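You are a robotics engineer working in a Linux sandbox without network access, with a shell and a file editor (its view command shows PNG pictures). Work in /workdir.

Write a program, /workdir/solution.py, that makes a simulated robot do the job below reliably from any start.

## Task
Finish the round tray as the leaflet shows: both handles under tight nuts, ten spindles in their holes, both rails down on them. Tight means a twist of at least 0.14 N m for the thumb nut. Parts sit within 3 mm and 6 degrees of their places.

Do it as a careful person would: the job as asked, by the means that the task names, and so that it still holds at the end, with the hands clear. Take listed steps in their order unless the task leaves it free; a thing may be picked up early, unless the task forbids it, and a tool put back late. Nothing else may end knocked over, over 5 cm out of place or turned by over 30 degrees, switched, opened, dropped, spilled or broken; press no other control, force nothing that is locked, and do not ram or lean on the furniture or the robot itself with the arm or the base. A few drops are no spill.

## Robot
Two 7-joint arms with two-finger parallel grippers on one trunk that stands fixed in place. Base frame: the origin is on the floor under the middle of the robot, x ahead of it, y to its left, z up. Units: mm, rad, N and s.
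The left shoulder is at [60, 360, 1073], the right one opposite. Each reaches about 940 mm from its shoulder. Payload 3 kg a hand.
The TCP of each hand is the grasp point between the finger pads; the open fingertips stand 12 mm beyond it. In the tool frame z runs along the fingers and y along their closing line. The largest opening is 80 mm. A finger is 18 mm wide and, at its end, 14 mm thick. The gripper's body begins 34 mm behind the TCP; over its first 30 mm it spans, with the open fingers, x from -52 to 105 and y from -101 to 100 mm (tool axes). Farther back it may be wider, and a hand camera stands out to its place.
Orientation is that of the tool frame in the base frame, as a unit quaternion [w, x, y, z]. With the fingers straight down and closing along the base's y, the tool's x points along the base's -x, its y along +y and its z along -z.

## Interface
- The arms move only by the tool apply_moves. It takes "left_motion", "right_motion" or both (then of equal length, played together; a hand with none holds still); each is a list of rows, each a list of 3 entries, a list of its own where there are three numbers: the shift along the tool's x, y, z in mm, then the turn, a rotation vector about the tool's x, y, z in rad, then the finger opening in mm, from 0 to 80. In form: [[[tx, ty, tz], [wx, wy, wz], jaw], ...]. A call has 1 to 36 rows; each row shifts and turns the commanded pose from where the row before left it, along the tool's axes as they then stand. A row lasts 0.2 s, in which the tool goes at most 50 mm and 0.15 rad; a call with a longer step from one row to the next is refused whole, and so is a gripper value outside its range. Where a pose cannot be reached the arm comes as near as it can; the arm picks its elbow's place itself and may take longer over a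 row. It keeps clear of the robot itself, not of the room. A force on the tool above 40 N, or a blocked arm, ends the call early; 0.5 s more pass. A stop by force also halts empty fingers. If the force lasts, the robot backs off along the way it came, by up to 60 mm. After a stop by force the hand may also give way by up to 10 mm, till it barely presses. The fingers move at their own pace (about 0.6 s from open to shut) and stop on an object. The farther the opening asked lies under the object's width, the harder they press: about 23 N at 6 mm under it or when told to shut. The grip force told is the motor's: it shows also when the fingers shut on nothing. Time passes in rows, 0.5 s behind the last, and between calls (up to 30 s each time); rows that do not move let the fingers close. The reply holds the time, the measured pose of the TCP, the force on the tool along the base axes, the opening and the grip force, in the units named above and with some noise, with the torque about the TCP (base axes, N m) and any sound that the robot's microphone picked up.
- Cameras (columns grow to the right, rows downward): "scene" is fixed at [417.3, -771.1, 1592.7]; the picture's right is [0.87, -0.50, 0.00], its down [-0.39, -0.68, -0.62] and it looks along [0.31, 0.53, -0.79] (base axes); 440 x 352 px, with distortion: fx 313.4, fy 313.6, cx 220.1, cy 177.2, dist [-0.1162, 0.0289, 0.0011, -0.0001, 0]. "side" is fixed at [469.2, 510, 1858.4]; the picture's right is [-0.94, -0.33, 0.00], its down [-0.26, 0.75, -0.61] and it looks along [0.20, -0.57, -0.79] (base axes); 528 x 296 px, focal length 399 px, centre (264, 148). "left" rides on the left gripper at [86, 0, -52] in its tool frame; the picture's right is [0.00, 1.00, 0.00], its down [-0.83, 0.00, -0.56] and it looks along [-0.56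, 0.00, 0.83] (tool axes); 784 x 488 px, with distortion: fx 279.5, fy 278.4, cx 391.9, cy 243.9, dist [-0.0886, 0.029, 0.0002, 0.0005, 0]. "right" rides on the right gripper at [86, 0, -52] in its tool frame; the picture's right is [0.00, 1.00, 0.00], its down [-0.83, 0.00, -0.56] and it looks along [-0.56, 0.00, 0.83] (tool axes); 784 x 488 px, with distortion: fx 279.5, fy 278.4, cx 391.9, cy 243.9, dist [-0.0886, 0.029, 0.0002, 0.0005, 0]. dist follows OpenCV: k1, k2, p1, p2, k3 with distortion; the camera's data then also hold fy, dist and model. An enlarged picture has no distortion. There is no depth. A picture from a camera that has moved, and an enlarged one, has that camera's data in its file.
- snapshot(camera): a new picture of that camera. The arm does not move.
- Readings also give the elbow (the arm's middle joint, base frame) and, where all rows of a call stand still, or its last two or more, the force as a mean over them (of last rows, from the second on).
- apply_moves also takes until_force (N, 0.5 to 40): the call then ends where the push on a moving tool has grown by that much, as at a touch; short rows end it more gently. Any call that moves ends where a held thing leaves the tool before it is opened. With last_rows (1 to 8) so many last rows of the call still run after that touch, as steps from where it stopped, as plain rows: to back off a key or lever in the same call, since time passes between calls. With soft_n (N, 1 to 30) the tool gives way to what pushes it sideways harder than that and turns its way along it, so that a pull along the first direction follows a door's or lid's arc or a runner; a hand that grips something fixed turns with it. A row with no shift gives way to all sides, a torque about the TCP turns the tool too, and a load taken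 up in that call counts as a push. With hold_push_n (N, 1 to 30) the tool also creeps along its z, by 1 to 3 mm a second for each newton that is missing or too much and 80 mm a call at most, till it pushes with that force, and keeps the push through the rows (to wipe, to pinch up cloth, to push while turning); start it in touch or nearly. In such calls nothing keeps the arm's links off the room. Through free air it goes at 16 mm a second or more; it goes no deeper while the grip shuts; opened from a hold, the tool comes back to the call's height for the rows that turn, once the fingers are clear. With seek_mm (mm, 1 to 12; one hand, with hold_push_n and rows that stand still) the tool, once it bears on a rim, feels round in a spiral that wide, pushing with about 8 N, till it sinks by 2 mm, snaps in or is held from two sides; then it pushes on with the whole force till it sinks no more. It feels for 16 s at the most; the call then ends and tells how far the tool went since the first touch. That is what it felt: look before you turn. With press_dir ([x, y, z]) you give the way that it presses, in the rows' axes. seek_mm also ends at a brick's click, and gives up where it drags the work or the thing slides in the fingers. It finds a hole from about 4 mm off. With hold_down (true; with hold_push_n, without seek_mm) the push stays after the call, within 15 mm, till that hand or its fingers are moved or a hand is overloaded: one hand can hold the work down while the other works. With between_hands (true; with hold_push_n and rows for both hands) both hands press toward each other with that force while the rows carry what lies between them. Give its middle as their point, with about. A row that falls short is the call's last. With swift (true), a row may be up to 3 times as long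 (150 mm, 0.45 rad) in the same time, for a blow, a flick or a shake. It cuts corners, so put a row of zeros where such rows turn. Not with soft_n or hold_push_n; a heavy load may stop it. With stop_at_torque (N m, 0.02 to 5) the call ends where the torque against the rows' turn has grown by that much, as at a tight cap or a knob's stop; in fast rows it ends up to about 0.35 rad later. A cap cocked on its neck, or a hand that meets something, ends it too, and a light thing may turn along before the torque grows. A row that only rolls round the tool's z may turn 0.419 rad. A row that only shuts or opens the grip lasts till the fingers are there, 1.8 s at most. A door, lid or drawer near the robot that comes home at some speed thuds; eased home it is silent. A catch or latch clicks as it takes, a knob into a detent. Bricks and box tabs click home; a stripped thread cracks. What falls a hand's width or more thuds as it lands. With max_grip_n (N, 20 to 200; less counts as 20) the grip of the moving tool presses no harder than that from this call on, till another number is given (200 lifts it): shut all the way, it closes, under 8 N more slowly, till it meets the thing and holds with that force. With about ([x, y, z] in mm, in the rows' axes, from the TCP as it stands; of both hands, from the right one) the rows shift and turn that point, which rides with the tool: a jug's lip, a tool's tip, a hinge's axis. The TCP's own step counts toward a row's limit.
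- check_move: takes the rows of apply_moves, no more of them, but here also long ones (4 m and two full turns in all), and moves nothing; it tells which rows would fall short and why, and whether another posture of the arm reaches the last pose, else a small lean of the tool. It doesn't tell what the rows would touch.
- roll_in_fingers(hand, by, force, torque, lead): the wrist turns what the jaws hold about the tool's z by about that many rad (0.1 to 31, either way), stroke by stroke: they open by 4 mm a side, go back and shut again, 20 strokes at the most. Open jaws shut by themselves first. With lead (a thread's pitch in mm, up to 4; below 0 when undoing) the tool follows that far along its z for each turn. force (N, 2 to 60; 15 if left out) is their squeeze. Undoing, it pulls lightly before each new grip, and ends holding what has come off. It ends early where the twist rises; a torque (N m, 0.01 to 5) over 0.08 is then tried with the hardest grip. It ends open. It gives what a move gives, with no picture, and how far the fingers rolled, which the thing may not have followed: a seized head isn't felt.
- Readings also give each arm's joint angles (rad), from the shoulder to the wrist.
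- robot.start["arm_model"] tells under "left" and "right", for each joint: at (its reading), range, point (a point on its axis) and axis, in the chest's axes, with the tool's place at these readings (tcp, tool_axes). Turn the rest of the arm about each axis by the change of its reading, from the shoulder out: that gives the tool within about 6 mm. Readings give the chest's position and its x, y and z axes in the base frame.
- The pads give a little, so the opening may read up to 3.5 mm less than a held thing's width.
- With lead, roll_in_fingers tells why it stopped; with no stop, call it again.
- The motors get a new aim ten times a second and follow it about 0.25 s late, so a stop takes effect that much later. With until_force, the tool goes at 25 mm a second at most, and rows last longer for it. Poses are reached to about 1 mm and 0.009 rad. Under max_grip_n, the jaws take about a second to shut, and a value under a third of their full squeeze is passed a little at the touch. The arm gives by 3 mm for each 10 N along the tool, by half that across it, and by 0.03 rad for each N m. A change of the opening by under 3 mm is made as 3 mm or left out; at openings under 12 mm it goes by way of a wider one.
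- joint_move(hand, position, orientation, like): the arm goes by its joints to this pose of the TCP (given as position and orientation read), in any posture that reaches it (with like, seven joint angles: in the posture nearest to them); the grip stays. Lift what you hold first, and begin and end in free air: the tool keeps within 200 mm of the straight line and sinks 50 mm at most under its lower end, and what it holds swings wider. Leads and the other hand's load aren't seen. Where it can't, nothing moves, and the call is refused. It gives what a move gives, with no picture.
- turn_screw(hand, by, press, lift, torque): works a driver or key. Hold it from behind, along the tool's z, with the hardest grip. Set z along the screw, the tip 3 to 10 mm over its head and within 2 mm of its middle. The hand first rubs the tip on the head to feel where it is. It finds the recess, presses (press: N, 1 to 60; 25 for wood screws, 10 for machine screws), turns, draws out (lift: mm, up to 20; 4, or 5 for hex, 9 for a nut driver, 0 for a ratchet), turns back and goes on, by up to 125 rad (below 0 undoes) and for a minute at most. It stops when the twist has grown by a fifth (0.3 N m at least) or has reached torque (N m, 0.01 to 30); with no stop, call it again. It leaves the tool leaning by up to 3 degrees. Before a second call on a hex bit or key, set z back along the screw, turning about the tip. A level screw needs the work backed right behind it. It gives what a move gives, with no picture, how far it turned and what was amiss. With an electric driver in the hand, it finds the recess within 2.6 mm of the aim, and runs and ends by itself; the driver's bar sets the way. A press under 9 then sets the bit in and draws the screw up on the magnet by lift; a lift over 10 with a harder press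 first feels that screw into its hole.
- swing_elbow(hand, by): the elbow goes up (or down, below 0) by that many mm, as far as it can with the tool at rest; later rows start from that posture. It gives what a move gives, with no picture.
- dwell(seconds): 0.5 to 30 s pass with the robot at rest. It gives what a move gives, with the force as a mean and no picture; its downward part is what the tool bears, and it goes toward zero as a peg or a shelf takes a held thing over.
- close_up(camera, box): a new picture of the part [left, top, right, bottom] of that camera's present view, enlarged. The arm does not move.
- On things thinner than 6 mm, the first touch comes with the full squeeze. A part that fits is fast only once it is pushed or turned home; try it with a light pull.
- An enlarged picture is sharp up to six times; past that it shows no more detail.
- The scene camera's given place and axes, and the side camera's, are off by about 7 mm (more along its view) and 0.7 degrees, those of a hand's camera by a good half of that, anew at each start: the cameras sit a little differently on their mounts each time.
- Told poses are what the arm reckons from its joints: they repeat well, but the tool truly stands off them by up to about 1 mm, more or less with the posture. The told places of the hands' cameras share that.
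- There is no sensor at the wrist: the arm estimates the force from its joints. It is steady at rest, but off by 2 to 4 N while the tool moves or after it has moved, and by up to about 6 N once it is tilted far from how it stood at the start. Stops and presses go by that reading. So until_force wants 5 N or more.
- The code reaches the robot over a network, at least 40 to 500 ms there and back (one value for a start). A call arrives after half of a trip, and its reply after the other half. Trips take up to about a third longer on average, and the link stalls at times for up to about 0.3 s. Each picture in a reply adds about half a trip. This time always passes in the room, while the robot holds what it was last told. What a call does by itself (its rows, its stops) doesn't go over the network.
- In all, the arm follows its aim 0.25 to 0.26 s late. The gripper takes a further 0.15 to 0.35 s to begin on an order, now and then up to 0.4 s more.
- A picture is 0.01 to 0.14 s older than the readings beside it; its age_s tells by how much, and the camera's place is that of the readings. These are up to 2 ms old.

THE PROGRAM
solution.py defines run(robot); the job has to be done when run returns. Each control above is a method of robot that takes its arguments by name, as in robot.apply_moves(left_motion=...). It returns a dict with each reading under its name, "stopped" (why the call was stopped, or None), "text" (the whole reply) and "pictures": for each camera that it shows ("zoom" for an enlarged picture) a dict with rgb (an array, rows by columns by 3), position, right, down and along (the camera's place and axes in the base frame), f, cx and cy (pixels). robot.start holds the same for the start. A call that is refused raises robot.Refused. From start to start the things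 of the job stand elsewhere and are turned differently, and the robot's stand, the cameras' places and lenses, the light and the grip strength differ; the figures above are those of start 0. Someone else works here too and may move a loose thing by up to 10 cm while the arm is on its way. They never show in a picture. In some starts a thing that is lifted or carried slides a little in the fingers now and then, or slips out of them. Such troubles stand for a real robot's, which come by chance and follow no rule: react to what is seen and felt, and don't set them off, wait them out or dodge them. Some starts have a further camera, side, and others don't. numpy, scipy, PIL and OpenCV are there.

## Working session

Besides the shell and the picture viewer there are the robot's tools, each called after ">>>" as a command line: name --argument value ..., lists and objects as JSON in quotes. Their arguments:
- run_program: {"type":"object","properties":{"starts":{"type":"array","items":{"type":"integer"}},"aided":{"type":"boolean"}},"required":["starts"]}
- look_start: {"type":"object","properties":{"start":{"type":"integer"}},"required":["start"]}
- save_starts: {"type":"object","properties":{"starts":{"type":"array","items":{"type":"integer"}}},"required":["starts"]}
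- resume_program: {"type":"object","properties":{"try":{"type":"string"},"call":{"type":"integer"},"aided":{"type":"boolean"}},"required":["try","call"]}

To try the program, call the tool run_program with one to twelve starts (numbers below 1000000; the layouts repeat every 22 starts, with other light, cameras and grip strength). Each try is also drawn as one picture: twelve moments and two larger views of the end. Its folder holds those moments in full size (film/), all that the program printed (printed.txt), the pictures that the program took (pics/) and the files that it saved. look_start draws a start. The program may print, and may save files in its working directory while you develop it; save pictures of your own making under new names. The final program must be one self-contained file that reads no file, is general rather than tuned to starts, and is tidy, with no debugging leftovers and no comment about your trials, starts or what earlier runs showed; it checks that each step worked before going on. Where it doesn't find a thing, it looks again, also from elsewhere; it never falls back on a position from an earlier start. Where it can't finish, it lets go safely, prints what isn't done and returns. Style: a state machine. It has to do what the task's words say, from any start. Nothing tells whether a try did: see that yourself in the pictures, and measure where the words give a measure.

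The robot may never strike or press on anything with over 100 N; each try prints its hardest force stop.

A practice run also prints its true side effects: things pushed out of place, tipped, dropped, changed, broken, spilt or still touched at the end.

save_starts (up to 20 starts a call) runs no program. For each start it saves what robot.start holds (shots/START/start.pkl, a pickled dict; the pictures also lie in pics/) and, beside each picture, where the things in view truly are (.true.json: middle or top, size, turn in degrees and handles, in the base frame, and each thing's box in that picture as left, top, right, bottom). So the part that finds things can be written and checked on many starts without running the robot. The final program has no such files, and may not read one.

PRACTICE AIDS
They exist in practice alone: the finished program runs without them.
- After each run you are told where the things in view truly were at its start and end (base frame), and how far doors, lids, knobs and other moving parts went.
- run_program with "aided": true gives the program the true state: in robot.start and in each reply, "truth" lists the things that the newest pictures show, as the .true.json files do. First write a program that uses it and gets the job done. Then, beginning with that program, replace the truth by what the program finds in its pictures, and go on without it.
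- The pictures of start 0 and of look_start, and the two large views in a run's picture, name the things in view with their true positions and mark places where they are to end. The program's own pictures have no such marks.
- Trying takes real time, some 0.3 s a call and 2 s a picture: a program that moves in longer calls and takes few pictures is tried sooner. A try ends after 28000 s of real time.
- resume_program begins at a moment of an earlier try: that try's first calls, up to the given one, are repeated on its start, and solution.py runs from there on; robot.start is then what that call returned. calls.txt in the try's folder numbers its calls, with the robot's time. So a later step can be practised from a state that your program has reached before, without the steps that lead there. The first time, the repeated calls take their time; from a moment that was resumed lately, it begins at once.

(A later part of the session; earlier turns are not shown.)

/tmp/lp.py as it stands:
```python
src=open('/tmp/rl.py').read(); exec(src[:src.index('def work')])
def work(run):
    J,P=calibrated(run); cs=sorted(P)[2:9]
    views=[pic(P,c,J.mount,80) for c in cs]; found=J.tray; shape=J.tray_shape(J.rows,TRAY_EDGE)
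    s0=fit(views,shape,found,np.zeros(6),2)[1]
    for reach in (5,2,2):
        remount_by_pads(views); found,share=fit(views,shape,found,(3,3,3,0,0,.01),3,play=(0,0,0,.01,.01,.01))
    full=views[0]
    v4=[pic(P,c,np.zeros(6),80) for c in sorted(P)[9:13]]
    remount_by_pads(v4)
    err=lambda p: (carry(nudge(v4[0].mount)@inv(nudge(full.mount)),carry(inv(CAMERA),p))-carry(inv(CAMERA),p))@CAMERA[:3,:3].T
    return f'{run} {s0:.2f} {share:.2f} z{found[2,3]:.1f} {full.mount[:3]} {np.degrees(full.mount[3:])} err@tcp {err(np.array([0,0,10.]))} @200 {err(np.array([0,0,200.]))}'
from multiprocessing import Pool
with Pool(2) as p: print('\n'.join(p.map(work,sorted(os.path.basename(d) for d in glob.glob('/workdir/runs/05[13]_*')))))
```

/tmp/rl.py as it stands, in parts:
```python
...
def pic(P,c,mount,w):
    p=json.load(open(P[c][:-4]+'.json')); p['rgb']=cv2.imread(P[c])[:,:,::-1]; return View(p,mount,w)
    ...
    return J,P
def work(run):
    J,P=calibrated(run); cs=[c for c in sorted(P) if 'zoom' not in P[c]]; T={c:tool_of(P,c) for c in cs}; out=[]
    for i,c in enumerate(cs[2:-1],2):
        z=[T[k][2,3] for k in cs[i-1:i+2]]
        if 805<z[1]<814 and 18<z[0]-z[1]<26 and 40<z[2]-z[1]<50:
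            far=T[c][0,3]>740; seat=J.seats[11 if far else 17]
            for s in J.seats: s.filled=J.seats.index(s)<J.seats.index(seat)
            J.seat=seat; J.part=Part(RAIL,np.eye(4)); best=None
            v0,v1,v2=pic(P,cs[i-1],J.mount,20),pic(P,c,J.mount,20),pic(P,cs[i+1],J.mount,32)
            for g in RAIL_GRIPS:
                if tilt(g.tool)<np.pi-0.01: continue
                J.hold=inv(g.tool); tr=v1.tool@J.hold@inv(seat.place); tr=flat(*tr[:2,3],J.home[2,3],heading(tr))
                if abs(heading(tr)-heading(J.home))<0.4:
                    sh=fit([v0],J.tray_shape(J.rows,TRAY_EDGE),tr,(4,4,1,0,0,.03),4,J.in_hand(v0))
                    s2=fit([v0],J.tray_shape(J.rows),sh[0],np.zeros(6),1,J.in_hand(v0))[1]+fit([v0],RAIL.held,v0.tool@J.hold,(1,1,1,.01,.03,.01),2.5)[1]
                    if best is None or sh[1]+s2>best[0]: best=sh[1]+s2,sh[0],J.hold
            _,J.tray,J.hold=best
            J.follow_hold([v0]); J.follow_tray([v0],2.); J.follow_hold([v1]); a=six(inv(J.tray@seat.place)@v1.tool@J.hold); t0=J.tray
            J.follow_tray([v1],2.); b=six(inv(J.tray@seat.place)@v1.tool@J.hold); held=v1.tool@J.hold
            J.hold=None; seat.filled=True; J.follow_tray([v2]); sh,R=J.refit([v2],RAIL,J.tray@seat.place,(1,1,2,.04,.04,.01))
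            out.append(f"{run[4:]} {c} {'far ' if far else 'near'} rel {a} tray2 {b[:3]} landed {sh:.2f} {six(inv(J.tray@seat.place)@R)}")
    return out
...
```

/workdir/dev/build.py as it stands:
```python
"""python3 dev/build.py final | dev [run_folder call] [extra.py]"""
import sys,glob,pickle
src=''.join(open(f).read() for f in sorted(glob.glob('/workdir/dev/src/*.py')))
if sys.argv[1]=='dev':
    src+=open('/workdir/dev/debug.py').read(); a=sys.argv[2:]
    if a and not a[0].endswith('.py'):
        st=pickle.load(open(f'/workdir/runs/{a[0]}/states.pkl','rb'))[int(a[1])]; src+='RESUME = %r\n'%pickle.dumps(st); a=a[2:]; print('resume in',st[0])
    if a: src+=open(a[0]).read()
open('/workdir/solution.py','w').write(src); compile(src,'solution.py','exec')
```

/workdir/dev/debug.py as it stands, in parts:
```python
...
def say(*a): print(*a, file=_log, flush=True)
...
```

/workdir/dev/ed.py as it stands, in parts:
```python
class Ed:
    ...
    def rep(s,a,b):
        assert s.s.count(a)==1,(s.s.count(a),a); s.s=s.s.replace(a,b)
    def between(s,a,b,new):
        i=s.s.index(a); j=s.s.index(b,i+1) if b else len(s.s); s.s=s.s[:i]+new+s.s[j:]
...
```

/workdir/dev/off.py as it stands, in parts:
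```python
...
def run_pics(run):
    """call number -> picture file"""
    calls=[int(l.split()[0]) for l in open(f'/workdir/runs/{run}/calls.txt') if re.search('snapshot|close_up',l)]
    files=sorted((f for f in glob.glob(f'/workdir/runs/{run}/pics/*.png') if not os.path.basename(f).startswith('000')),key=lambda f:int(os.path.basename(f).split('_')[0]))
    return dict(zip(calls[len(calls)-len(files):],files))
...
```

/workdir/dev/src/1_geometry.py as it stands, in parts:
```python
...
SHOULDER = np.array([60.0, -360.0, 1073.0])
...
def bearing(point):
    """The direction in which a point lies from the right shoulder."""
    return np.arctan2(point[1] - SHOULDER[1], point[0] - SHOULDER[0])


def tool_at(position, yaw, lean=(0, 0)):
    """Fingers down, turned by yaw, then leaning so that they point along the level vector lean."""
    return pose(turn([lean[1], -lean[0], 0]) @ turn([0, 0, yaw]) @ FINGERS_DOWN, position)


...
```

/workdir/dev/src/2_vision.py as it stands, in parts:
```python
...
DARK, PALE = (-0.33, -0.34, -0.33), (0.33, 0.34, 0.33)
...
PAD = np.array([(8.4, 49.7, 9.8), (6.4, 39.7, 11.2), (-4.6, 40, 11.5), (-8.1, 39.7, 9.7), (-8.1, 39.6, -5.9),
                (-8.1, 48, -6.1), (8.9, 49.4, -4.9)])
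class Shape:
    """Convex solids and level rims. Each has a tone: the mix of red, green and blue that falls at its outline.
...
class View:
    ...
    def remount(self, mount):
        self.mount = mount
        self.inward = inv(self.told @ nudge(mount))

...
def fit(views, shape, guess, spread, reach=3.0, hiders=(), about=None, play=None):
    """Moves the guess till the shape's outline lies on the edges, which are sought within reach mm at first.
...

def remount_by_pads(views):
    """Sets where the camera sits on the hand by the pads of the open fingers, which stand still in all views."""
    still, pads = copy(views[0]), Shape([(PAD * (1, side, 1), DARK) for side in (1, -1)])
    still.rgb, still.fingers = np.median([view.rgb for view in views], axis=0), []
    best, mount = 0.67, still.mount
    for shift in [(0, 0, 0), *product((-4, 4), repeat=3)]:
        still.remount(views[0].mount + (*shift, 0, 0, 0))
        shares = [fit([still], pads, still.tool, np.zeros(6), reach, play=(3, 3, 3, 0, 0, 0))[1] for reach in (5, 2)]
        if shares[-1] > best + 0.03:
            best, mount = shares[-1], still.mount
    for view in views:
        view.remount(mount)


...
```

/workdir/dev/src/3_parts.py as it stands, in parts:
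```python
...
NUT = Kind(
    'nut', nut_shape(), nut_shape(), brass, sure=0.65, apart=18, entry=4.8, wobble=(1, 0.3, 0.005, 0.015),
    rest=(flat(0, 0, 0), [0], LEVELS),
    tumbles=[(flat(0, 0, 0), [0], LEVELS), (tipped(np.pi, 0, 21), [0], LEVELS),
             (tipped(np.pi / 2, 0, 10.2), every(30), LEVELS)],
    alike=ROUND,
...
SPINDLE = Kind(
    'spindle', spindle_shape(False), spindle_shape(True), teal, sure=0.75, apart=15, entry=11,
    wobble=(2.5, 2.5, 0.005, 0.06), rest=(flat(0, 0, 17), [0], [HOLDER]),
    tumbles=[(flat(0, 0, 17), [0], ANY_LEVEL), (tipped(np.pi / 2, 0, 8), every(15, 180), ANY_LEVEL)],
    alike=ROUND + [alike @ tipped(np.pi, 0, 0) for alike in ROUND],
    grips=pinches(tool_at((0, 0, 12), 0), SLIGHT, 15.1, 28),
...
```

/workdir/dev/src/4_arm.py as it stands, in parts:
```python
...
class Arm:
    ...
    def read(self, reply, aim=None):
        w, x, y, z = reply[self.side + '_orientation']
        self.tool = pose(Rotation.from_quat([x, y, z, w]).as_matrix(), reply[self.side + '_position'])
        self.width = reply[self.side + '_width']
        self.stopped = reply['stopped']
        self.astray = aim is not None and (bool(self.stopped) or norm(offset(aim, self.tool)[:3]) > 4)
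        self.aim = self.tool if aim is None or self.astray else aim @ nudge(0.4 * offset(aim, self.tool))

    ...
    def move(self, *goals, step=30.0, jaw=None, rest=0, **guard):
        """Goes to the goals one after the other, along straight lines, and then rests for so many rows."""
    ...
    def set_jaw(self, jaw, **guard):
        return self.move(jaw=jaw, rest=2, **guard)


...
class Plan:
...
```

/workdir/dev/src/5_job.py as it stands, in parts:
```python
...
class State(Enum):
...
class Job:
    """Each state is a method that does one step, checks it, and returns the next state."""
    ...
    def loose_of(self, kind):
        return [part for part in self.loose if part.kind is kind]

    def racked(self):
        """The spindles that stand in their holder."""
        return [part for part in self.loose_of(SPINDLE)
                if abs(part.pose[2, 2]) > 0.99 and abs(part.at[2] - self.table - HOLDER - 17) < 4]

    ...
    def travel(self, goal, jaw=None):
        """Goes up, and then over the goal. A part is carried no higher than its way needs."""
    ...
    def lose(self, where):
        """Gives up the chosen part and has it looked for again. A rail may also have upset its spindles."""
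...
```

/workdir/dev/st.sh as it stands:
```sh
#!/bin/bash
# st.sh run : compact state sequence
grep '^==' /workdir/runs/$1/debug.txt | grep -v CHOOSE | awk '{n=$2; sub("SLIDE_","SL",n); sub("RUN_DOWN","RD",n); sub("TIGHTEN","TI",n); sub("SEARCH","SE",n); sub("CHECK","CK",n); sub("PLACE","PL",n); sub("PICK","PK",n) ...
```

View /tmp/a.png

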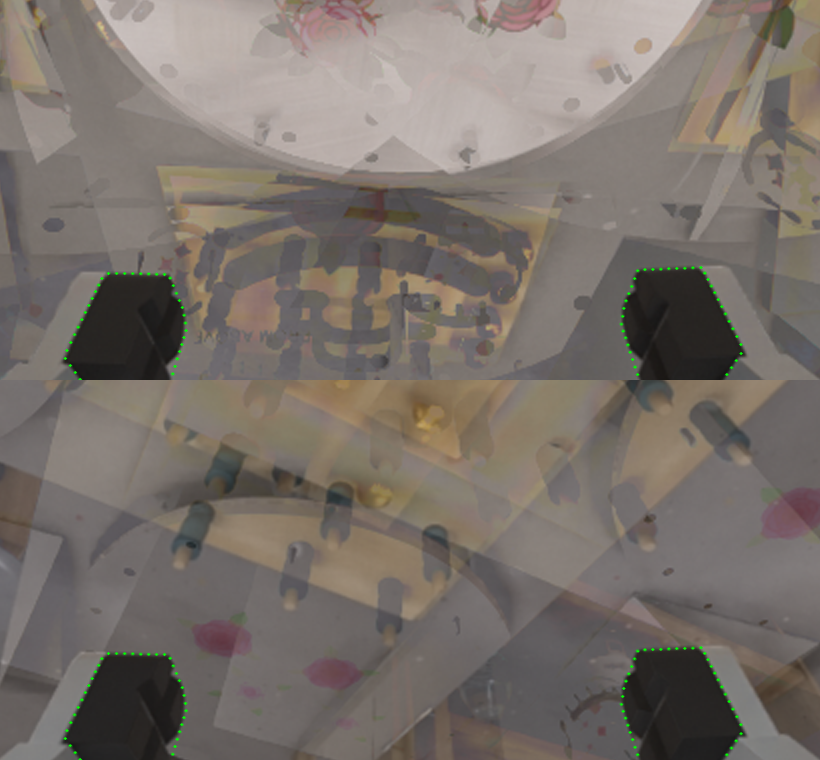

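```bash
cd /workdir/dev; python3 - <<'E'
exec(open('/workdir/dev/ed.py').read())
with Ed('src/2_vision.py') as e:
    e.between('    best, mount = 0.67','    for view in views:\n        view.remount(mount)','''    best, mount = 0.7, still.mount
    for shift in product((0, 4, -4), repeat=3):
        still.remount(views[0].mount + (*shift, 0, 0, 0))
        shares = [fit([still], pads, still.tool, np.zeros(6), reach, play=(3, 3, 3, 0, 0, 0))[1] for reach in (5, 2)]
        if shares[-1] > best:
            best, mount = shares[-1], still.mount
        if best > 0.82:
            break
''')
E
time python3 /tmp/lp.py | cut -c1-92
cat > /tmp/x15.py <<'E'
PH = dict(done=False)
_review = Job.review
def review(self, views):
    for s in self.seats[:17]:
        if s is not self.seats[14]: s.done = True
Job.review = review
Job.missing = lambda self, kind: (max(PH.get('n', 10) - len(self.loose_of(kind)), 0) if kind is SPINDLE else 4 - len(self.loose_of(kind)) if kind is NUT else 2 - len(self.loose_of(kind))) if self.seat is None or kind is SPINDLE else 0
Job.tray_shift = lambda self: None
_fh = Job.from_holder
Job.from_holder = lambda self, racked: [] if PH['done'] else [(p, None) for p in sorted(racked, key=lambda p: norm((p.at - SHOULDER)[:2]))]
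_fe = Job.fetching
Job.fetching = lambda self, part: Plan() if part in self.racked() else _fe(self, part)
def HOOK(job, state):
    if state is State.CHOOSE and not job.seats[0].done:
        review(job, None); job.anchor = np.zeros(3)
    if state is State.PLACE and not PH['done']:
        # carry it to the left of the holder and lay it there
        PH['done'] = True; arm = job.arm; rng = np.random.default_rng(int(abs(job.mount[0]) * 1e5))
        at = np.array([rng.uniform(770, 800), job.holder[:, 1].max() + rng.uniform(45, 70), job.table + 62]); b = bearing(at); lean = 0.95 * np.array([np.cos(b), np.sin(b)])
        job.travel(tool_at(at, b + np.pi, lean)); arm.move(tool_at(at, b + np.pi, lean), step=8, rest=2, until_force=10); arm.set_jaw(40)
        say('DROP', at.round(), arm.tool[:3, 3].round())
        return job.lose(arm.tool[:3, 3])
    if state is State.CHOOSE and job.seats[14].done or _n['calls'] > 420: return None
    return state
E
cd /workdir; python3 dev/build.py dev /tmp/x15.py
```

```text
051_start55 1.00 1.00 z759.4 [3.89 3.15 4.39] [ 0.32 -0.33 -0.02] err@tcp [-0.06 -0.12 -0.06
051_start56 0.99 0.98 z759.8 [-1.5   2.56  8.57] [0.23 0.12 0.35] err@tcp [-0.24  0.07  0.09
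051_start57 0.96 0.96 z759.9 [3.62 1.54 4.47] [ 0.13  0.06 -0.13] err@tcp [0.01 0.04 0.  ] @
051_start58 1.00 1.00 z759.4 [-1.31 -0.18  3.33] [-0.11 -0.11 -0.71] err@tcp [ 0.02  0.3  -0
051_start59 1.00 1.00 z759.8 [ 5.09 -0.01 -4.76] [ 0.08  0.29 -0.38] err@tcp [-0.11  0.12 -0
051_start60 1.00 0.99 z758.7 [-6.12  4.73 -3.49] [-0.6   0.   -0.16] err@tcp [0.03 0.03 0.05
051_start61 0.97 0.97 z760.0 [ 3.04 -1.27  0.94] [-0.3   0.2  -0.34] err@tcp [-0.01  0.11  0
051_start62 1.00 1.00 z759.6 [-1.12  3.08 -2.44] [ 0.3 -0.  -0.2] err@tcp [-0.08  0.04  0.04
051_start63 0.99 0.99 z760.4 [-0.22 -2.45  3.26] [-0.15  0.1   0.31] err@tcp [ 0.01 -0.03  0
051_start64 1.00 1.00 z759.5 [-2.77 -0.88  0.49] [-0.04 -0.3   0.14] err@tcp [ 0.03 -0.11 -0
051_start65 1.00 0.99 z759.5 [-0.53  0.7   1.68] [-0.14  0.04  0.24] err@tcp [-0.12 -0.   -0
051_start66 1.00 1.00 z759.7 [-1.82  1.64 -9.74] [-0.18  0.03  0.17] err@tcp [-0.03 -0.01 -0
053_start67 1.00 1.00 z759.5 [-0.53  0.66 -0.93] [ 0.01  0.17 -0.27] err@tcp [-0.01  0.06  0
053_start68 0.98 0.99 z760.6 [-1.6   4.01 -2.54] [-0.1  -0.18  0.02] err@tcp [ 0.   -0.03 -0
053_start69 0.89 0.88 z759.4 [4.55 0.82 3.71] [ 0.01  0.12 -0.38] err@tcp [0.15 0.01 0.01] @
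053_start70 1.00 1.00 z760.0 [ 0.64 -2.83 -4.7 ] [0.13 0.08 0.07] err@tcp [-0.01  0.01 -0.  
053_start71 1.00 1.00 z759.4 [-0.61 -3.86  5.86] [ 0.16  0.34 -0.05] err@tcp [-0.    0.05  0
053_start72 1.00 1.00 z759.1 [1.05 0.49 4.28] [-0.16  0.08  0.16] err@tcp [ 0.02  0.01 -0.  
053_start73 1.00 1.00 z759.4 [-0.1  -3.78  5.23] [0.11 0.37 0.47] err@tcp [-0.28 -0.17 -6.61
053_start74 1.00 1.00 z759.6 [ 1.78  2.18 -0.67] [-0.29  0.2   0.03] err@tcp [-0.06  0.06 -0
053_start75 1.00 1.00 z759.8 [-5.16  3.52  2.95] [-0.31  0.05 -0.68] err@tcp [0.08 0.29 0.55
053_start76 0.97 0.97 z758.9 [-1.82 -0.33  0.46] [ 0.11  0.06 -0.  ] err@tcp [-0.02 -0.    0
053_start77 1.00 1.00 z759.4 [ 1.49  0.05 -2.53] [-0.06  0.2  -0.13] err@tcp [ 0.04  0.05 -0
053_start78 0.99 1.00 z760.1 [-2.28 -1.32 -0.49] [ 0.17  0.02 -0.07] err@tcp [-0.04  0.04  0
real	0m50.274s
user	1m37.141s
sys	0m1.690s
```

```bash
cd /workdir; cat > /tmp/p73.py <<'E'
src=open('/tmp/rl.py').read(); exec(src[:src.index('def work')])
P=run_pics('053_start73')
pads=Shape([(PAD * (1, side, 1), DARK) for side in (1, -1)])
v=[pic(P,c,np.zeros(6),80) for c in sorted(P)[9:13]]; s=copy(v[0]); s.rgb=np.median([x.rgb for x in v],axis=0); s.fingers=[]
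for shift in list(product((0, 4, -4), repeat=3))[:9]:
    s.remount(np.array([*shift,0,0,0.]))
    print(shift,[round(fit([s],pads,s.tool,np.zeros(6),r,play=(3,3,3,0,0,0))[1],2) for r in (5,2)],s.mount)
remount_by_pads(v); print(v[0].mount)
E
python3 /tmp/p73.py
```

```text
(0, 0, 0) [0.34, 0.38] [ 0.01 -1.82  2.12  0.   -0.   -0.  ]
(0, 0, 4) [0.65, 0.65] [-0.02 -3.69  4.91  0.    0.    0.  ]
(0, 0, -4) [0.26, 0.24] [ 0.14  1.86 -2.56 -0.    0.    0.  ]
(0, 4, 0) [0.22, 0.23] [-0.73  3.65 -2.7  -0.   -0.    0.  ]
(0, 4, 4) [0.18, 0.22] [-1.43  2.36  1.1   0.   -0.    0.  ]
(0, 4, -4) [0.25, 0.26] [ 0.07  2.95 -3.86  0.    0.    0.  ]
(0, -4, 0) [0.65, 0.65] [-0.02 -3.69  4.91  0.    0.    0.  ]
(0, -4, 4) [0.65, 0.65] [-0.02 -3.69  4.91  0.    0.    0.  ]
(0, -4, -4) [0.38, 0.38] [-3.08 -6.64 -3.11  0.   -0.   -0.  ]
[0. 0. 0. 0. 0. 0.]
```

```bash
cd /workdir/dev; python3 - <<'E'
exec(open('/workdir/dev/ed.py').read())
with Ed('src/2_vision.py') as e:
    e.rep('def remount_by_pads(views):','def remount_by_pads(views, play):')
    e.rep('reach, play=(3, 3, 3, 0, 0, 0))[1] for','reach, play=play)[1] for')
with Ed('src/5_job.py') as e:
    e.rep('''            remount_by_pads(views)
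            found''','''            remount_by_pads(views, (3, 3, 3, 0, 0, 0))
            found''')
    e.rep('''        remount_by_pads(views)
''','''        remount_by_pads(views, (3, 3, 3, 0.002, 0.002, 0.005))
''')
E
sed -i 's/remount_by_pads(views)/remount_by_pads(views,(3,3,3,0,0,0))/; s/remount_by_pads(v4)/remount_by_pads(v4,(3,3,3,.002,.002,.005))/' /tmp/lp.py; python3 /tmp/lp.py | sed 's/ z7.*err@tcp//'; cd /workdir; python3 dev/build.py dev /tmp/x15.py
```

```text
051_start55 1.00 1.00 [-0.06 -0.13 -0.04] @200 [-1.12  0.66 -0.05]
051_start56 0.99 0.98 [-0.06  0.08 -0.04] @200 [-0.81 -0.12 -0.04]
051_start57 0.96 0.96 [0.   0.04 0.  ] @200 [-0.41 -0.01  0.  ]
051_start58 1.00 1.00 [ 0.04 -0.03 -0.02] @200 [ 0.42  0.01 -0.02]
051_start59 1.00 1.00 [-0.03  0.08  0.01] @200 [-0.29 -0.45  0.01]
051_start60 1.00 0.99 [0.08 0.01 0.03] @200 [2.05 0.   0.02]
051_start61 0.97 0.97 [0.06 0.11 0.  ] @200 [ 1.06 -0.18 -0.  ]
051_start62 1.00 1.00 [-0.04  0.    0.01] @200 [-1.04  0.    0.01]
051_start63 0.99 0.99 [ 0.02  0.03 -0.03] @200 [ 0.55 -0.2  -0.03]
051_start64 1.00 1.00 [ 0.01 -0.11 -0.04] @200 [ 0.16  0.31 -0.04]
051_start65 1.00 0.99 [ 0.01  0.01 -0.  ] @200 [ 0.47 -0.08 -0.01]
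051_start66 1.00 1.00 [ 0.01  0.02 -0.05] @200 [ 0.58 -0.06 -0.05]
053_start67 1.00 1.00 [ 0.02  0.04 -0.  ] @200 [-0.01 -0.26 -0.  ]
053_start68 0.98 0.99 [ 0.02 -0.06 -0.  ] @200 [ 0.32  0.14 -0.01]
053_start69 0.89 0.88 [0.15 0.   0.  ] @200 [0.12 0.29 0.  ]
053_start70 1.00 1.00 [ 0.02  0.03 -0.01] @200 [-0.38 -0.01 -0.01]
053_start71 1.00 1.00 [-0.    0.08  0.01] @200 [-0.49 -0.34  0.01]
053_start72 1.00 1.00 [ 0.01  0.04 -0.02] @200 [ 0.54 -0.17 -0.02]
053_start73 1.00 1.00 [0.01 0.08 0.02] @200 [-0.31 -0.49  0.02]
053_start74 1.00 1.00 [ 0.03  0.04 -0.02] @200 [ 0.96 -0.29 -0.02]
053_start75 1.00 1.00 [0.04 0.01 0.01] @200 [ 1.04 -0.18  0.01]
053_start76 0.97 0.97 [-0.02 -0.    0.02] @200 [-0.37 -0.18  0.02]
053_start77 1.00 1.00 [ 0.01  0.04 -0.04] @200 [ 0.19 -0.5  -0.04]
053_start78 0.99 1.00 [-0.03  0.03  0.  ] @200 [-0.57 -0.01  0.  ]
```

>>> run_program --starts '[76,69,70,73]' --aided true

```text
start 76: the program ran to its end; ended at 852 s after 384 calls; force stops 0; side effects: none; picture: runs/056_start76/film.png
truly, at the start (base frame, mm): rose tray board middle [768.0, -259.0, 747.0], turned -87.0 degrees; spindle middle [870.0, 100.0, 758.0], turned -90.0 degrees; spindle middle [870.0, 35.0, 758.0], turned -90.0 degrees; spindle middle [870.0, -30.0, 758.0], turned -90.0 degrees; spindle middle [815.0, 100.0, 758.0], turned -90.0 degrees; spindle middle [815.0, 35.0, 758.0], turned -90.0 degrees; spindle middle [815.0, -30.0, 758.0], turned -90.0 degrees; spindle middle [760.0, 100.0, 758.0], turned -90.0 degrees; spindle middle [760.0, 35.0, 758.0], turned -90.0 degrees; spindle middle [760.0, -30.0, 758.0], turned -90.0 degrees; spindle middle [705.0, 100.0, 758.0], turned -90.0 degrees; curved rail middle [756.0, -494.0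, 736.0], turned -2.0 degrees; bow handle middle [752.0, -601.0, 748.0], turned -92.0 degrees; curved rail middle [754.0, -546.0, 736.0], turned -2.0 degrees; bow handle middle [750.0, -646.0, 748.0], turned -92.0 degrees; thumb nut middle [652.0, 110.0, 739.0], turned 0.0 degrees
truly, at the end (base frame, mm): rose tray board middle [768.0, -259.0, 747.0], turned -87.0 degrees; spindle middle [870.0, 100.0, 758.0], turned -90.0 degrees; spindle middle [870.0, 35.0, 758.0], turned -90.0 degrees; spindle middle [870.0, -30.0, 758.0], turned -90.0 degrees; spindle middle [815.0, 100.0, 758.0], turned -90.0 degrees; spindle middle [815.0, 35.0, 758.0], turned -90.0 degrees; spindle middle [815.0, -30.0, 758.0], turned -90.0 degrees; spindle middle [760.0, 100.0, 758.0], turned -90.0 degrees; spindle middle [760.0, 35.0, 758.0], turned -90.0 degrees; spindle middle [768.0, -258.0, 768.0], turned 90.0 degrees; spindle middle [705.0, 100.0, 758.0], turned -90.0 degrees; curved rail middle [756.0, -494.0, 736.0], turned -2.0 degrees; bow handle middle [752.0, -601.0, 748.0], turned -92.0 degrees; curved rail middle [754.0, -546.0, 736.0], turned -2.0 degrees; bow handle middle [750.0, -646.0, 748.0], turned -92.0 degrees; thumb nut middle [652.0, 110.0, 739.0], turned 0.0 degrees
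Not done: near spindle 3, near rail.

start 69: the program ran to its end; ended at 866 s after 421 calls; force stops 0; side effects: gt spindle8 is still touched; picture: runs/056_start69/film.png
truly, at the start (base frame, mm): rose tray board middle [772.0, -266.0, 747.0], turned -93.0 degrees; spindle middle [870.0, 100.0, 758.0], turned -90.0 degrees; spindle middle [870.0, 35.0, 758.0], turned -90.0 degrees; spindle middle [870.0, -30.0, 758.0], turned -90.0 degrees; spindle middle [815.0, 100.0, 758.0], turned -90.0 degrees; spindle middle [815.0, 35.0, 758.0], turned -90.0 degrees; spindle middle [815.0, -30.0, 758.0], turned -90.0 degrees; spindle middle [760.0, 100.0, 758.0], turned -90.0 degrees; spindle middle [760.0, 35.0, 758.0], turned -90.0 degrees; spindle middle [760.0, -30.0, 758.0], turned -90.0 degrees; spindle middle [705.0, 100.0, 758.0], turned -90.0 degrees; curved rail middle [773.0, -496.0, 736.0], turned 2.0 degrees; bow handle middle [777.0, -603.0, 748.0], turned -88.0 degrees; curved rail middle [775.0, -548.0, 736.0], turned 2.0 degrees; bow handle middle [778.0, -648.0, 748.0], turned -88.0 degrees; thumb nut middle [652.0, 110.0, 739.0], turned 0.0 degrees
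truly, at the end (base frame, mm): rose tray board middle [772.0, -266.0, 747.0], turned -93.0 degrees; spindle middle [870.0, 100.0, 758.0], turned -90.0 degrees; spindle middle [870.0, 35.0, 758.0], turned -90.0 degrees; spindle middle [870.0, -30.0, 758.0], turned -90.0 degrees; spindle middle [815.0, 100.0, 758.0], turned -90.0 degrees; spindle middle [815.0, 35.0, 758.0], turned -90.0 degrees; spindle middle [815.0, -30.0, 758.0], turned -90.0 degrees; spindle middle [760.0, 100.0, 758.0], turned -90.0 degrees; spindle middle [760.0, 35.0, 758.0], turned -90.0 degrees; spindle middle [773.0, -266.0, 768.0], turned 90.0 degrees; spindle middle [705.0, 100.0, 758.0], turned -90.0 degrees; curved rail middle [773.0, -496.0, 736.0], turned 2.0 degrees; bow handle middle [777.0, -603.0, 748.0], turned -88.0 degrees; curved rail middle [775.0, -548.0, 736.0], turned 2.0 degrees; bow handle middle [778.0, -648.0, 748.0], turned -88.0 degrees; thumb nut middle [652.0, 110.0, 739.0], turned 0.0 degrees

start 70: the program ran to its end; ended at 880 s after 427 calls; force stops 0; side effects: none; picture: runs/056_start70/film.png
truly, at the start (base frame, mm): rose tray board middle [757.0, -264.0, 747.0], turned -95.0 degrees; spindle middle [870.0, 100.0, 758.0], turned -90.0 degrees; spindle middle [870.0, 35.0, 758.0], turned -90.0 degrees; spindle middle [870.0, -30.0, 758.0], turned -90.0 degrees; spindle middle [815.0, 100.0, 758.0], turned -90.0 degrees; spindle middle [815.0, 35.0, 758.0], turned -90.0 degrees; spindle middle [815.0, -30.0, 758.0], turned -90.0 degrees; spindle middle [760.0, 100.0, 758.0], turned -90.0 degrees; spindle middle [760.0, 35.0, 758.0], turned -90.0 degrees; spindle middle [760.0, -30.0, 758.0], turned -90.0 degrees; spindle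 middle [705.0, 100.0, 758.0], turned -90.0 degrees; curved rail middle [765.0, -497.0, 736.0], turned 0.0 degrees; bow handle middle [765.0, -605.0, 748.0], turned -90.0 degrees; curved rail middle [765.0, -549.0, 736.0], turned 0.0 degrees; bow handle middle [765.0, -650.0, 748.0], turned -90.0 degrees; thumb nut middle [652.0, 110.0, 739.0], turned 0.0 degrees
truly, at the end (base frame, mm): rose tray board middle [757.0, -264.0, 747.0], turned -95.0 degrees; spindle middle [870.0, 100.0, 758.0], turned -90.0 degrees; spindle middle [870.0, 35.0, 758.0], turned -90.0 degrees; spindle middle [870.0, -30.0, 758.0], turned -90.0 degrees; spindle middle [815.0, 100.0, 758.0], turned -90.0 degrees; spindle middle [815.0, 35.0, 758.0], turned -90.0 degrees; spindle middle [815.0, -30.0, 758.0], turned -90.0 degrees; spindle middle [760.0, 100.0, 758.0], turned -90.0 degrees; spindle middle [760.0, 35.0, 758.0], turned -90.0 degrees; spindle middle [859.0, -364.0, 777.0], turned -34.0 degrees; spindle middle [705.0, 100.0, 758.0], turned -90.0 degrees; curved rail middle [765.0, -497.0, 736.0], turned 0.0 degrees; bow handle middle [765.0, -605.0, 748.0], turned -90.0 degrees; curved rail middle [765.0, -549.0, 736.0], turned 0.0 degrees; bow handle middle [765.0, -650.0, 748.0], turned -90.0 degrees; thumb nut middle [652.0, 110.0, 739.0], turned 0.0 degrees

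start 73: the program ran to its end; ended at 851 s after 384 calls; force stops 0; side effects: none; picture: runs/056_start73/film.png
truly, at the start (base frame, mm): rose tray board middle [762.0, -270.0, 747.0], turned -92.0 degrees; spindle middle [867.0, 103.0, 758.0], turned -91.0 degrees; spindle middle [866.0, 38.0, 758.0], turned -91.0 degrees; spindle middle [865.0, -27.0, 758.0], turned -91.0 degrees; spindle middle [812.0, 103.0, 758.0], turned -91.0 degrees; spindle middle [811.0, 38.0, 758.0], turned -91.0 degrees; spindle middle [810.0, -27.0, 758.0], turned -91.0 degrees; spindle middle [757.0, 104.0, 758.0], turned -91.0 degrees; spindle middle [756.0, 39.0, 758.0], turned -91.0 degrees; spindle middle [755.0, -26.0, 758.0], turned -91.0 degrees; spindle middle [702.0, 105.0, 758.0], turned -91.0 degrees; curved rail middle [757.0, -505.0, 736.0], turned 4.0 degrees; bow handle middle [765.0, -612.0, 748.0], turned -86.0 degrees; curved rail middle [761.0, -557.0, 736.0], turned 4.0 degrees; bow handle middle [768.0, -657.0, 748.0], turned -86.0 degrees; thumb nut middle [649.0, 115.0, 739.0], turned -1.0 degrees
truly, at the end (base frame, mm): rose tray board middle [762.0, -270.0, 747.0], turned -92.0 degrees; spindle middle [867.0, 103.0, 758.0], turned -91.0 degrees; spindle middle [866.0, 38.0, 758.0], turned -91.0 degrees; spindle middle [865.0, -27.0, 758.0], turned -91.0 degrees; spindle middle [812.0, 103.0, 758.0], turned -91.0 degrees; spindle middle [811.0, 38.0, 758.0], turned -91.0 degrees; spindle middle [810.0, -27.0, 758.0], turned -91.0 degrees; spindle middle [757.0, 104.0, 758.0], turned -91.0 degrees; spindle middle [756.0, 39.0, 758.0], turned -91.0 degrees; spindle middle [868.0, -366.0, 777.0], turned -17.0 degrees;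 spindle middle [702.0, 105.0, 758.0], turned -91.0 degrees; curved rail middle [757.0, -505.0, 736.0], turned 4.0 degrees; bow handle middle [765.0, -612.0, 748.0], turned -86.0 degrees; curved rail middle [761.0, -557.0, 736.0], turned 4.0 degrees; bow handle middle [768.0, -657.0, 748.0], turned -86.0 degrees; thumb nut middle [649.0, 115.0, 739.0], turned -1.0 degrees
Not done: near spindle 3, near rail.
```

```bash
cd /workdir; for s in 76 69 70 73; do dev/st.sh 056_start$s; grep -E 'DROP|plan|loose|fallen|Trace|Error' runs/056_start$s/debug.txt | sed -E 's/s\([0-9]+,-?[0-9]+,758\) //g; s/[hnr]\([0-9,-]+\) ?//g; s/ +/ /g' | cut -c1-150 | head -24; done
```

```text
PARK_LEFT0 FIND_TRAY1 CALIBRATE5 SE19 PK35 SE49 CHANGE_ARMS70 SE79 CHANGE_ARMS79 SE81 CHANGE_ARMS101 SE110 CHANGE_ARMS110 SE112 CHANGE_ARMS132 SE141 CHANGE_ARMS141 SE143 SE163 SE171 CHANGE_ARMS179 SE188 CHANGE_ARMS188 SE190 CHANGE_ARMS210 SE219 CHANGE_ARMS219 SE221 SE241 CHANGE_ARMS249 SE258 CHANGE_ARMS258 SE260 CHANGE_ARMS280 PK289 SET_DOWN297 SE304 CHANGE_ARMS304 SE306 PK326 SET_DOWN334 SE341 PK362 SE363 LEAVE383 
 loose s(815,36,757) s(760,101,757) s(815,-29,757) s(815,101,757) s(870,-29,757) s(705,101,757) s(870,36,757) s(870,102,757) s(760,-29,757) s(760,36,7
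 plan spindle cost 0.0 w15 [760. -29. 769.] y2.09 [ 0. -0.] -> near spindle 3 [ 625. -264. 788.] y1.62 [-0. 0.]
DROP [787. 200. 782.] [786. 191. 827.]
 fallen spindle wide 0.92 [787.2 191. 726.6] tilt 90
 fallen spindle wide 0.65 [777.5 183.5 727. ] tilt 96
 fallen spindle wide 0.67 [796.7 198.3 726.6] tilt 95
 fallen spindle wide 0.65 [708.2 100.7 739.7] tilt 20
 fallen spindle zoom 0.76 [786.3 190.7 727.9] tilt 91
 loose s(815,36,757) s(760,101,757) s(815,-29,757) s(815,101,757) s(870,-29,757) s(705,101,757) s(870,36,757) s(870,101,757) s(760,36,757) s(786,191,7
 loose s(815,36,757) s(760,101,757) s(815,-29,757) s(815,101,757) s(870,-29,757) s(705,101,757) s(870,36,757) s(870,101,757) s(760,36,757) 
 fallen spindle wide 0.91 [787. 191.3 726.7] tilt 91
 fallen spindle wide 0.67 [777.2 184. 727.3] tilt 100
 fallen spindle wide 0.60 [799.6 200.9 726.4] tilt 95
 fallen spindle wide 0.64 [706.3 102.2 743.4] tilt 21
 fallen spindle zoom 0.63 [787. 191. 727.7] tilt 90
 loose s(815,36,757) s(760,101,757) s(815,-29,757) s(815,101,757) s(870,-29,757) s(705,101,757) s(870,36,757) s(869,101,757) s(760,36,757) s(787,191,7
 loose s(815,36,757) s(760,101,757) s(815,-29,757) s(815,101,757) s(870,-29,757) s(705,101,757) s(870,36,757) s(869,101,757) s(760,36,757) 
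 fallen spindle wide 0.94 [787.2 191.4 726.8] tilt 89
 fallen spindle wide 0.66 [777.2 183.8 727. ] tilt 97
 fallen spindle wide 0.65 [797.5 199.3 726.3] tilt 95
 fallen spindle wide 0.56 [706.9 99.7 742.4] tilt 0
 fallen spindle zoom 0.89 [786.5 191.2 727.9] tilt 90
 loose s(815,36,757) s(760,101,757) s(815,-29,757) s(815,101,757) s(870,-29,757) s(705,101,757) s(870,36,756) s(870,101,757) s(760,36,757) s(787,191,7
 loose s(815,36,757) s(760,101,757) s(815,-29,757) s(815,101,757) s(870,-29,757) s(705,101,757) s(870,36,756) s(870,101,757) s(760,36,757) 
PARK_LEFT0 FIND_TRAY1 CALIBRATE5 SE19 PK35 SE49 SE70 SE78 SE86 SE94 SE102 SE110 SE118 SE126 SE134 SE142 SE150 SE158 SE166 SE174 SE182 SE190 CHANGE_ARMS198 SE207 CHANGE_ARMS207 SE209 SE229 CHANGE_ARMS237 SE246 CHANGE_ARMS246 SE248 CHANGE_ARMS268 PK277 SET_DOWN285 SE292 CHANGE_ARMS292 SE294 PK314 SET_DOWN322 SE329 PK350 SE352 PK372 SE373 PK393 SE394 PK414 
 loose s(814,100,757) s(759,100,757) s(814,-30,757) s(814,35,757) s(869,-30,757) s(869,35,757) s(759,-30,757) s(704,99,757) s(869,100,757) s(759,34,75
 plan spindle cost 0.0 w15 [759. -30. 769.] y2.09 [0. 0.] -> near spindle 3 [ 627. -258. 789.] y1.78 [-0. 0.]
DROP [787. 205. 783.] [783. 194. 826.]
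 fallen spindle wide 0.91 [779.7 194.5 726. ] tilt 91
 fallen spindle wide 0.64 [770.5 187. 726.2] tilt 101
 fallen spindle wide 0.64 [704.3 97.9 743.7] tilt 17
 fallen spindle wide 0.69 [790. 202.8 724.9] tilt 96
 fallen spindle zoom 0.87 [779.4 194.4 727.1] tilt 90
 loose s(813,99,757) s(758,99,757) s(813,-30,757) s(813,35,757) s(869,-30,757) s(868,35,757) s(704,99,757) s(868,99,757) s(759,35,757) s(779,194,727 t
 loose s(813,99,757) s(758,99,757) s(814,-30,757) s(813,35,757) s(868,-30,757) s(868,35,757) s(703,99,757) s(868,100,757) s(759,34,757) s(779,194,727 
 loose s(813,99,757) s(758,99,757) s(814,-30,757) s(813,35,757) s(868,-30,757) s(868,35,757) s(703,99,757) s(868,100,757) s(759,34,757) s(779,194,727 
 loose s(813,99,757) s(758,99,757) s(813,-30,757) s(813,35,757) s(868,-30,757) s(868,35,757) s(703,99,757) s(868,100,757) s(759,34,757) s(779,194,727 
 loose s(813,100,757) s(758,100,757) s(814,-30,757) s(813,35,757) s(868,-30,757) s(868,34,757) s(703,100,757) s(868,100,757) s(758,35,757) s(779,194,7
 loose s(813,100,757) s(758,100,757) s(814,-30,757) s(813,35,757) s(868,-30,757) s(868,34,757) s(703,100,757) s(868,100,757) s(758,35,757) s(779,194,7
 loose s(813,100,757) s(758,100,757) s(814,-30,757) s(813,35,757) s(868,-30,757) s(868,34,757) s(703,100,757) s(868,100,757) s(758,35,757) s(779,194,7
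 loose s(814,100,757) s(759,100,757) s(814,-30,757) s(814,35,757) s(868,-30,757) s(868,34,757) s(704,100,757) s(868,100,757) s(759,35,757) s(780,195,7
 loose s(813,99,757) s(758,99,757) s(814,-30,757) s(813,35,757) s(869,-30,757) s(868,35,757) s(704,99,757) s(868,100,757) s(758,35,757) s(779,194,727 
 loose s(813,99,757) s(758,99,757) s(814,-30,757) s(813,35,757) s(869,-30,757) s(868,35,757) s(704,99,757) s(868,100,757) s(758,35,757) s(779,194,727 
 loose s(813,99,757) s(758,99,757) s(813,-30,757) s(813,35,757) s(869,-30,757) s(868,35,757) s(704,99,757) s(868,100,757) s(758,35,757) s(779,194,727 
 loose s(813,100,757) s(758,100,757) s(813,-30,757) s(813,35,757) s(868,-30,757) s(868,34,757) s(703,100,757) s(868,100,757) s(758,35,757) s(779,194,7
 loose s(813,100,757) s(758,100,757) s(813,-30,757) s(813,35,757) s(868,-30,757) s(868,34,757) s(703,100,757) s(868,100,757) s(758,35,757) s(779,194,7
 loose s(813,100,757) s(758,100,757) s(813,-30,757) s(813,35,757) s(868,-30,757) s(868,34,757) s(703,100,757) s(868,100,757) s(758,35,757) s(779,194,7
 loose s(814,100,757) s(758,100,757) s(813,-30,757) s(814,35,757) s(868,-30,757) s(868,34,757) s(704,100,757) s(868,100,757) s(759,35,757) s(779,195,7
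 loose s(813,99,757) s(758,100,757) s(814,-30,757) s(813,35,757) s(869,-30,757) s(868,35,757) s(704,99,757) s(868,100,757) s(758,35,757) s(779,194,727
PARK_LEFT0 FIND_TRAY1 CALIBRATE5 SE19 PK35 SE49 CHANGE_ARMS70 PK79 SET_DOWN87 SE94 CHANGE_ARMS94 SE96 PK128 SET_DOWN136 SE143 PK164 PL173 CK187 SE190 SE211 SE219 SE227 SE259 SE267 SE275 SE283 SE315 SE323 SE331 SE363 SE371 SE379 SE387 SE419 
 loose 
 plan spindle cost 0.0 w15 [760. -31. 770.] y2.10 [0. 0.] -> near spindle 3 [ 614. -253. 789.] y1.75 [-0. -0.]
DROP [771. 207. 782.] [770. 206. 814.]
 fallen spindle wide 0.94 [771.6 207. 728.1] tilt 91
 fallen spindle wide 0.56 [760.3 197.6 737.4] tilt 3
 fallen spindle wide 0.62 [784. 217.6 728.1] tilt 91
 fallen spindle wide 0.73 [705.2 102.7 740.9] tilt 18
 fallen spindle wide 0.61 [761.3 98.7 744.7] tilt 12
 fallen spindle zoom 0.75 [771.2 206.6 728.9] tilt 90
 loose s(771,207,729 t90)
 loose 
 fallen spindle wide 0.98 [751.6 5.2 748.4] tilt 90
 fallen spindle wide 0.60 [767.8 5.5 747.5] tilt 94
 fallen spindle wide 0.62 [759.7 32.2 742.3] tilt 19
 fallen spindle wide 0.61 [814.4 -27.9 744. ] tilt 12
 fallen spindle wide 0.79 [760.4 97.5 744. ] tilt 17
 fallen spindle wide 1.00 [816.5 99.8 746.7] tilt 4
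 fallen spindle wide 0.60 [761.9 15.1 750.9] tilt 92
 fallen spindle zoom 0.79 [751.5 4.9 749.5] tilt 90
 loose s(752,5,750 t90)
 plan spindle cost 17.1 w15 [736. 5. 757.] y0.01 [0.06 0. ] -> stage t87 [ 742. -265. 777.] y0.00 [-0. 0.]
 fallen spindle wide 0.93 [ 758.2 -264.6 768.1] tilt 91
 fallen spindle wide 0.57 [ 755.8 -264.6 767.8] tilt 24
 fallen spindle wide 0.63 [ 775.3 -264.6 768. ] tilt 94
PARK_LEFT0 FIND_TRAY1 CALIBRATE5 SE19 PK35 SE49 CHANGE_ARMS70 PK79 SET_DOWN87 SE94 CHANGE_ARMS94 SE96 PK116 SET_DOWN124 SE131 PK152 PL161 CK175 SE178 SE199 SE207 SE215 SE223 SE231 SE239 SE247 SE255 SE263 SE271 SE279 SE287 SE295 SE303 SE335 SE343 SE351 SE359 SE367 SE375 LEAVE383 
 loose 
 plan spindle cost 0.0 w15 [756. -27. 770.] y2.10 [ 0. -0.] -> near spindle 3 [ 620. -264. 788.] y1.79 [0. 0.]
DROP [786. 217. 782.] [783. 196. 832.]
 fallen spindle wide 0.94 [783.2 195.9 727.3] tilt 89
 fallen spindle wide 0.64 [773.7 188.6 727.7] tilt 97
 fallen spindle wide 0.60 [796.1 205.7 726.7] tilt 92
 fallen spindle wide 0.67 [702.1 103.9 743.8] tilt 3
 fallen spindle zoom 0.67 [782.8 195.7 728.8] tilt 90
 loose s(783,196,729 t90)
 loose 
 fallen spindle wide 0.98 [750.2 4.6 748.3] tilt 90
 fallen spindle zoom 0.92 [750.1 4.5 749.7] tilt 90
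 loose s(750,4,750 t90)
 plan spindle cost 17.8 w15 [734. 4. 757.] y-0.00 [ 0.05 -0. ] -> stage t87 [ 748. -271. 777.] y0.00 [-0. 0.]
 fallen spindle wide 0.92 [ 763.3 -265.1 767.6] tilt 90
 fallen spindle zoom 0.91 [ 763.3 -265.3 768.5] tilt 90
 loose s(763,-265,769 t90)
 plan spindle cost 7.9 w15 [ 751. -265. 778.] y3.15 [0.85 0.01] -> far spindle 1 [ 863. -375. 789.] y1.00 [0.39 0.61]
 fallen spindle wide 0.59 [760.4 36.8 741.1] tilt 15
 loose 
 loose 
 loose 
 loose 
 loose 
```

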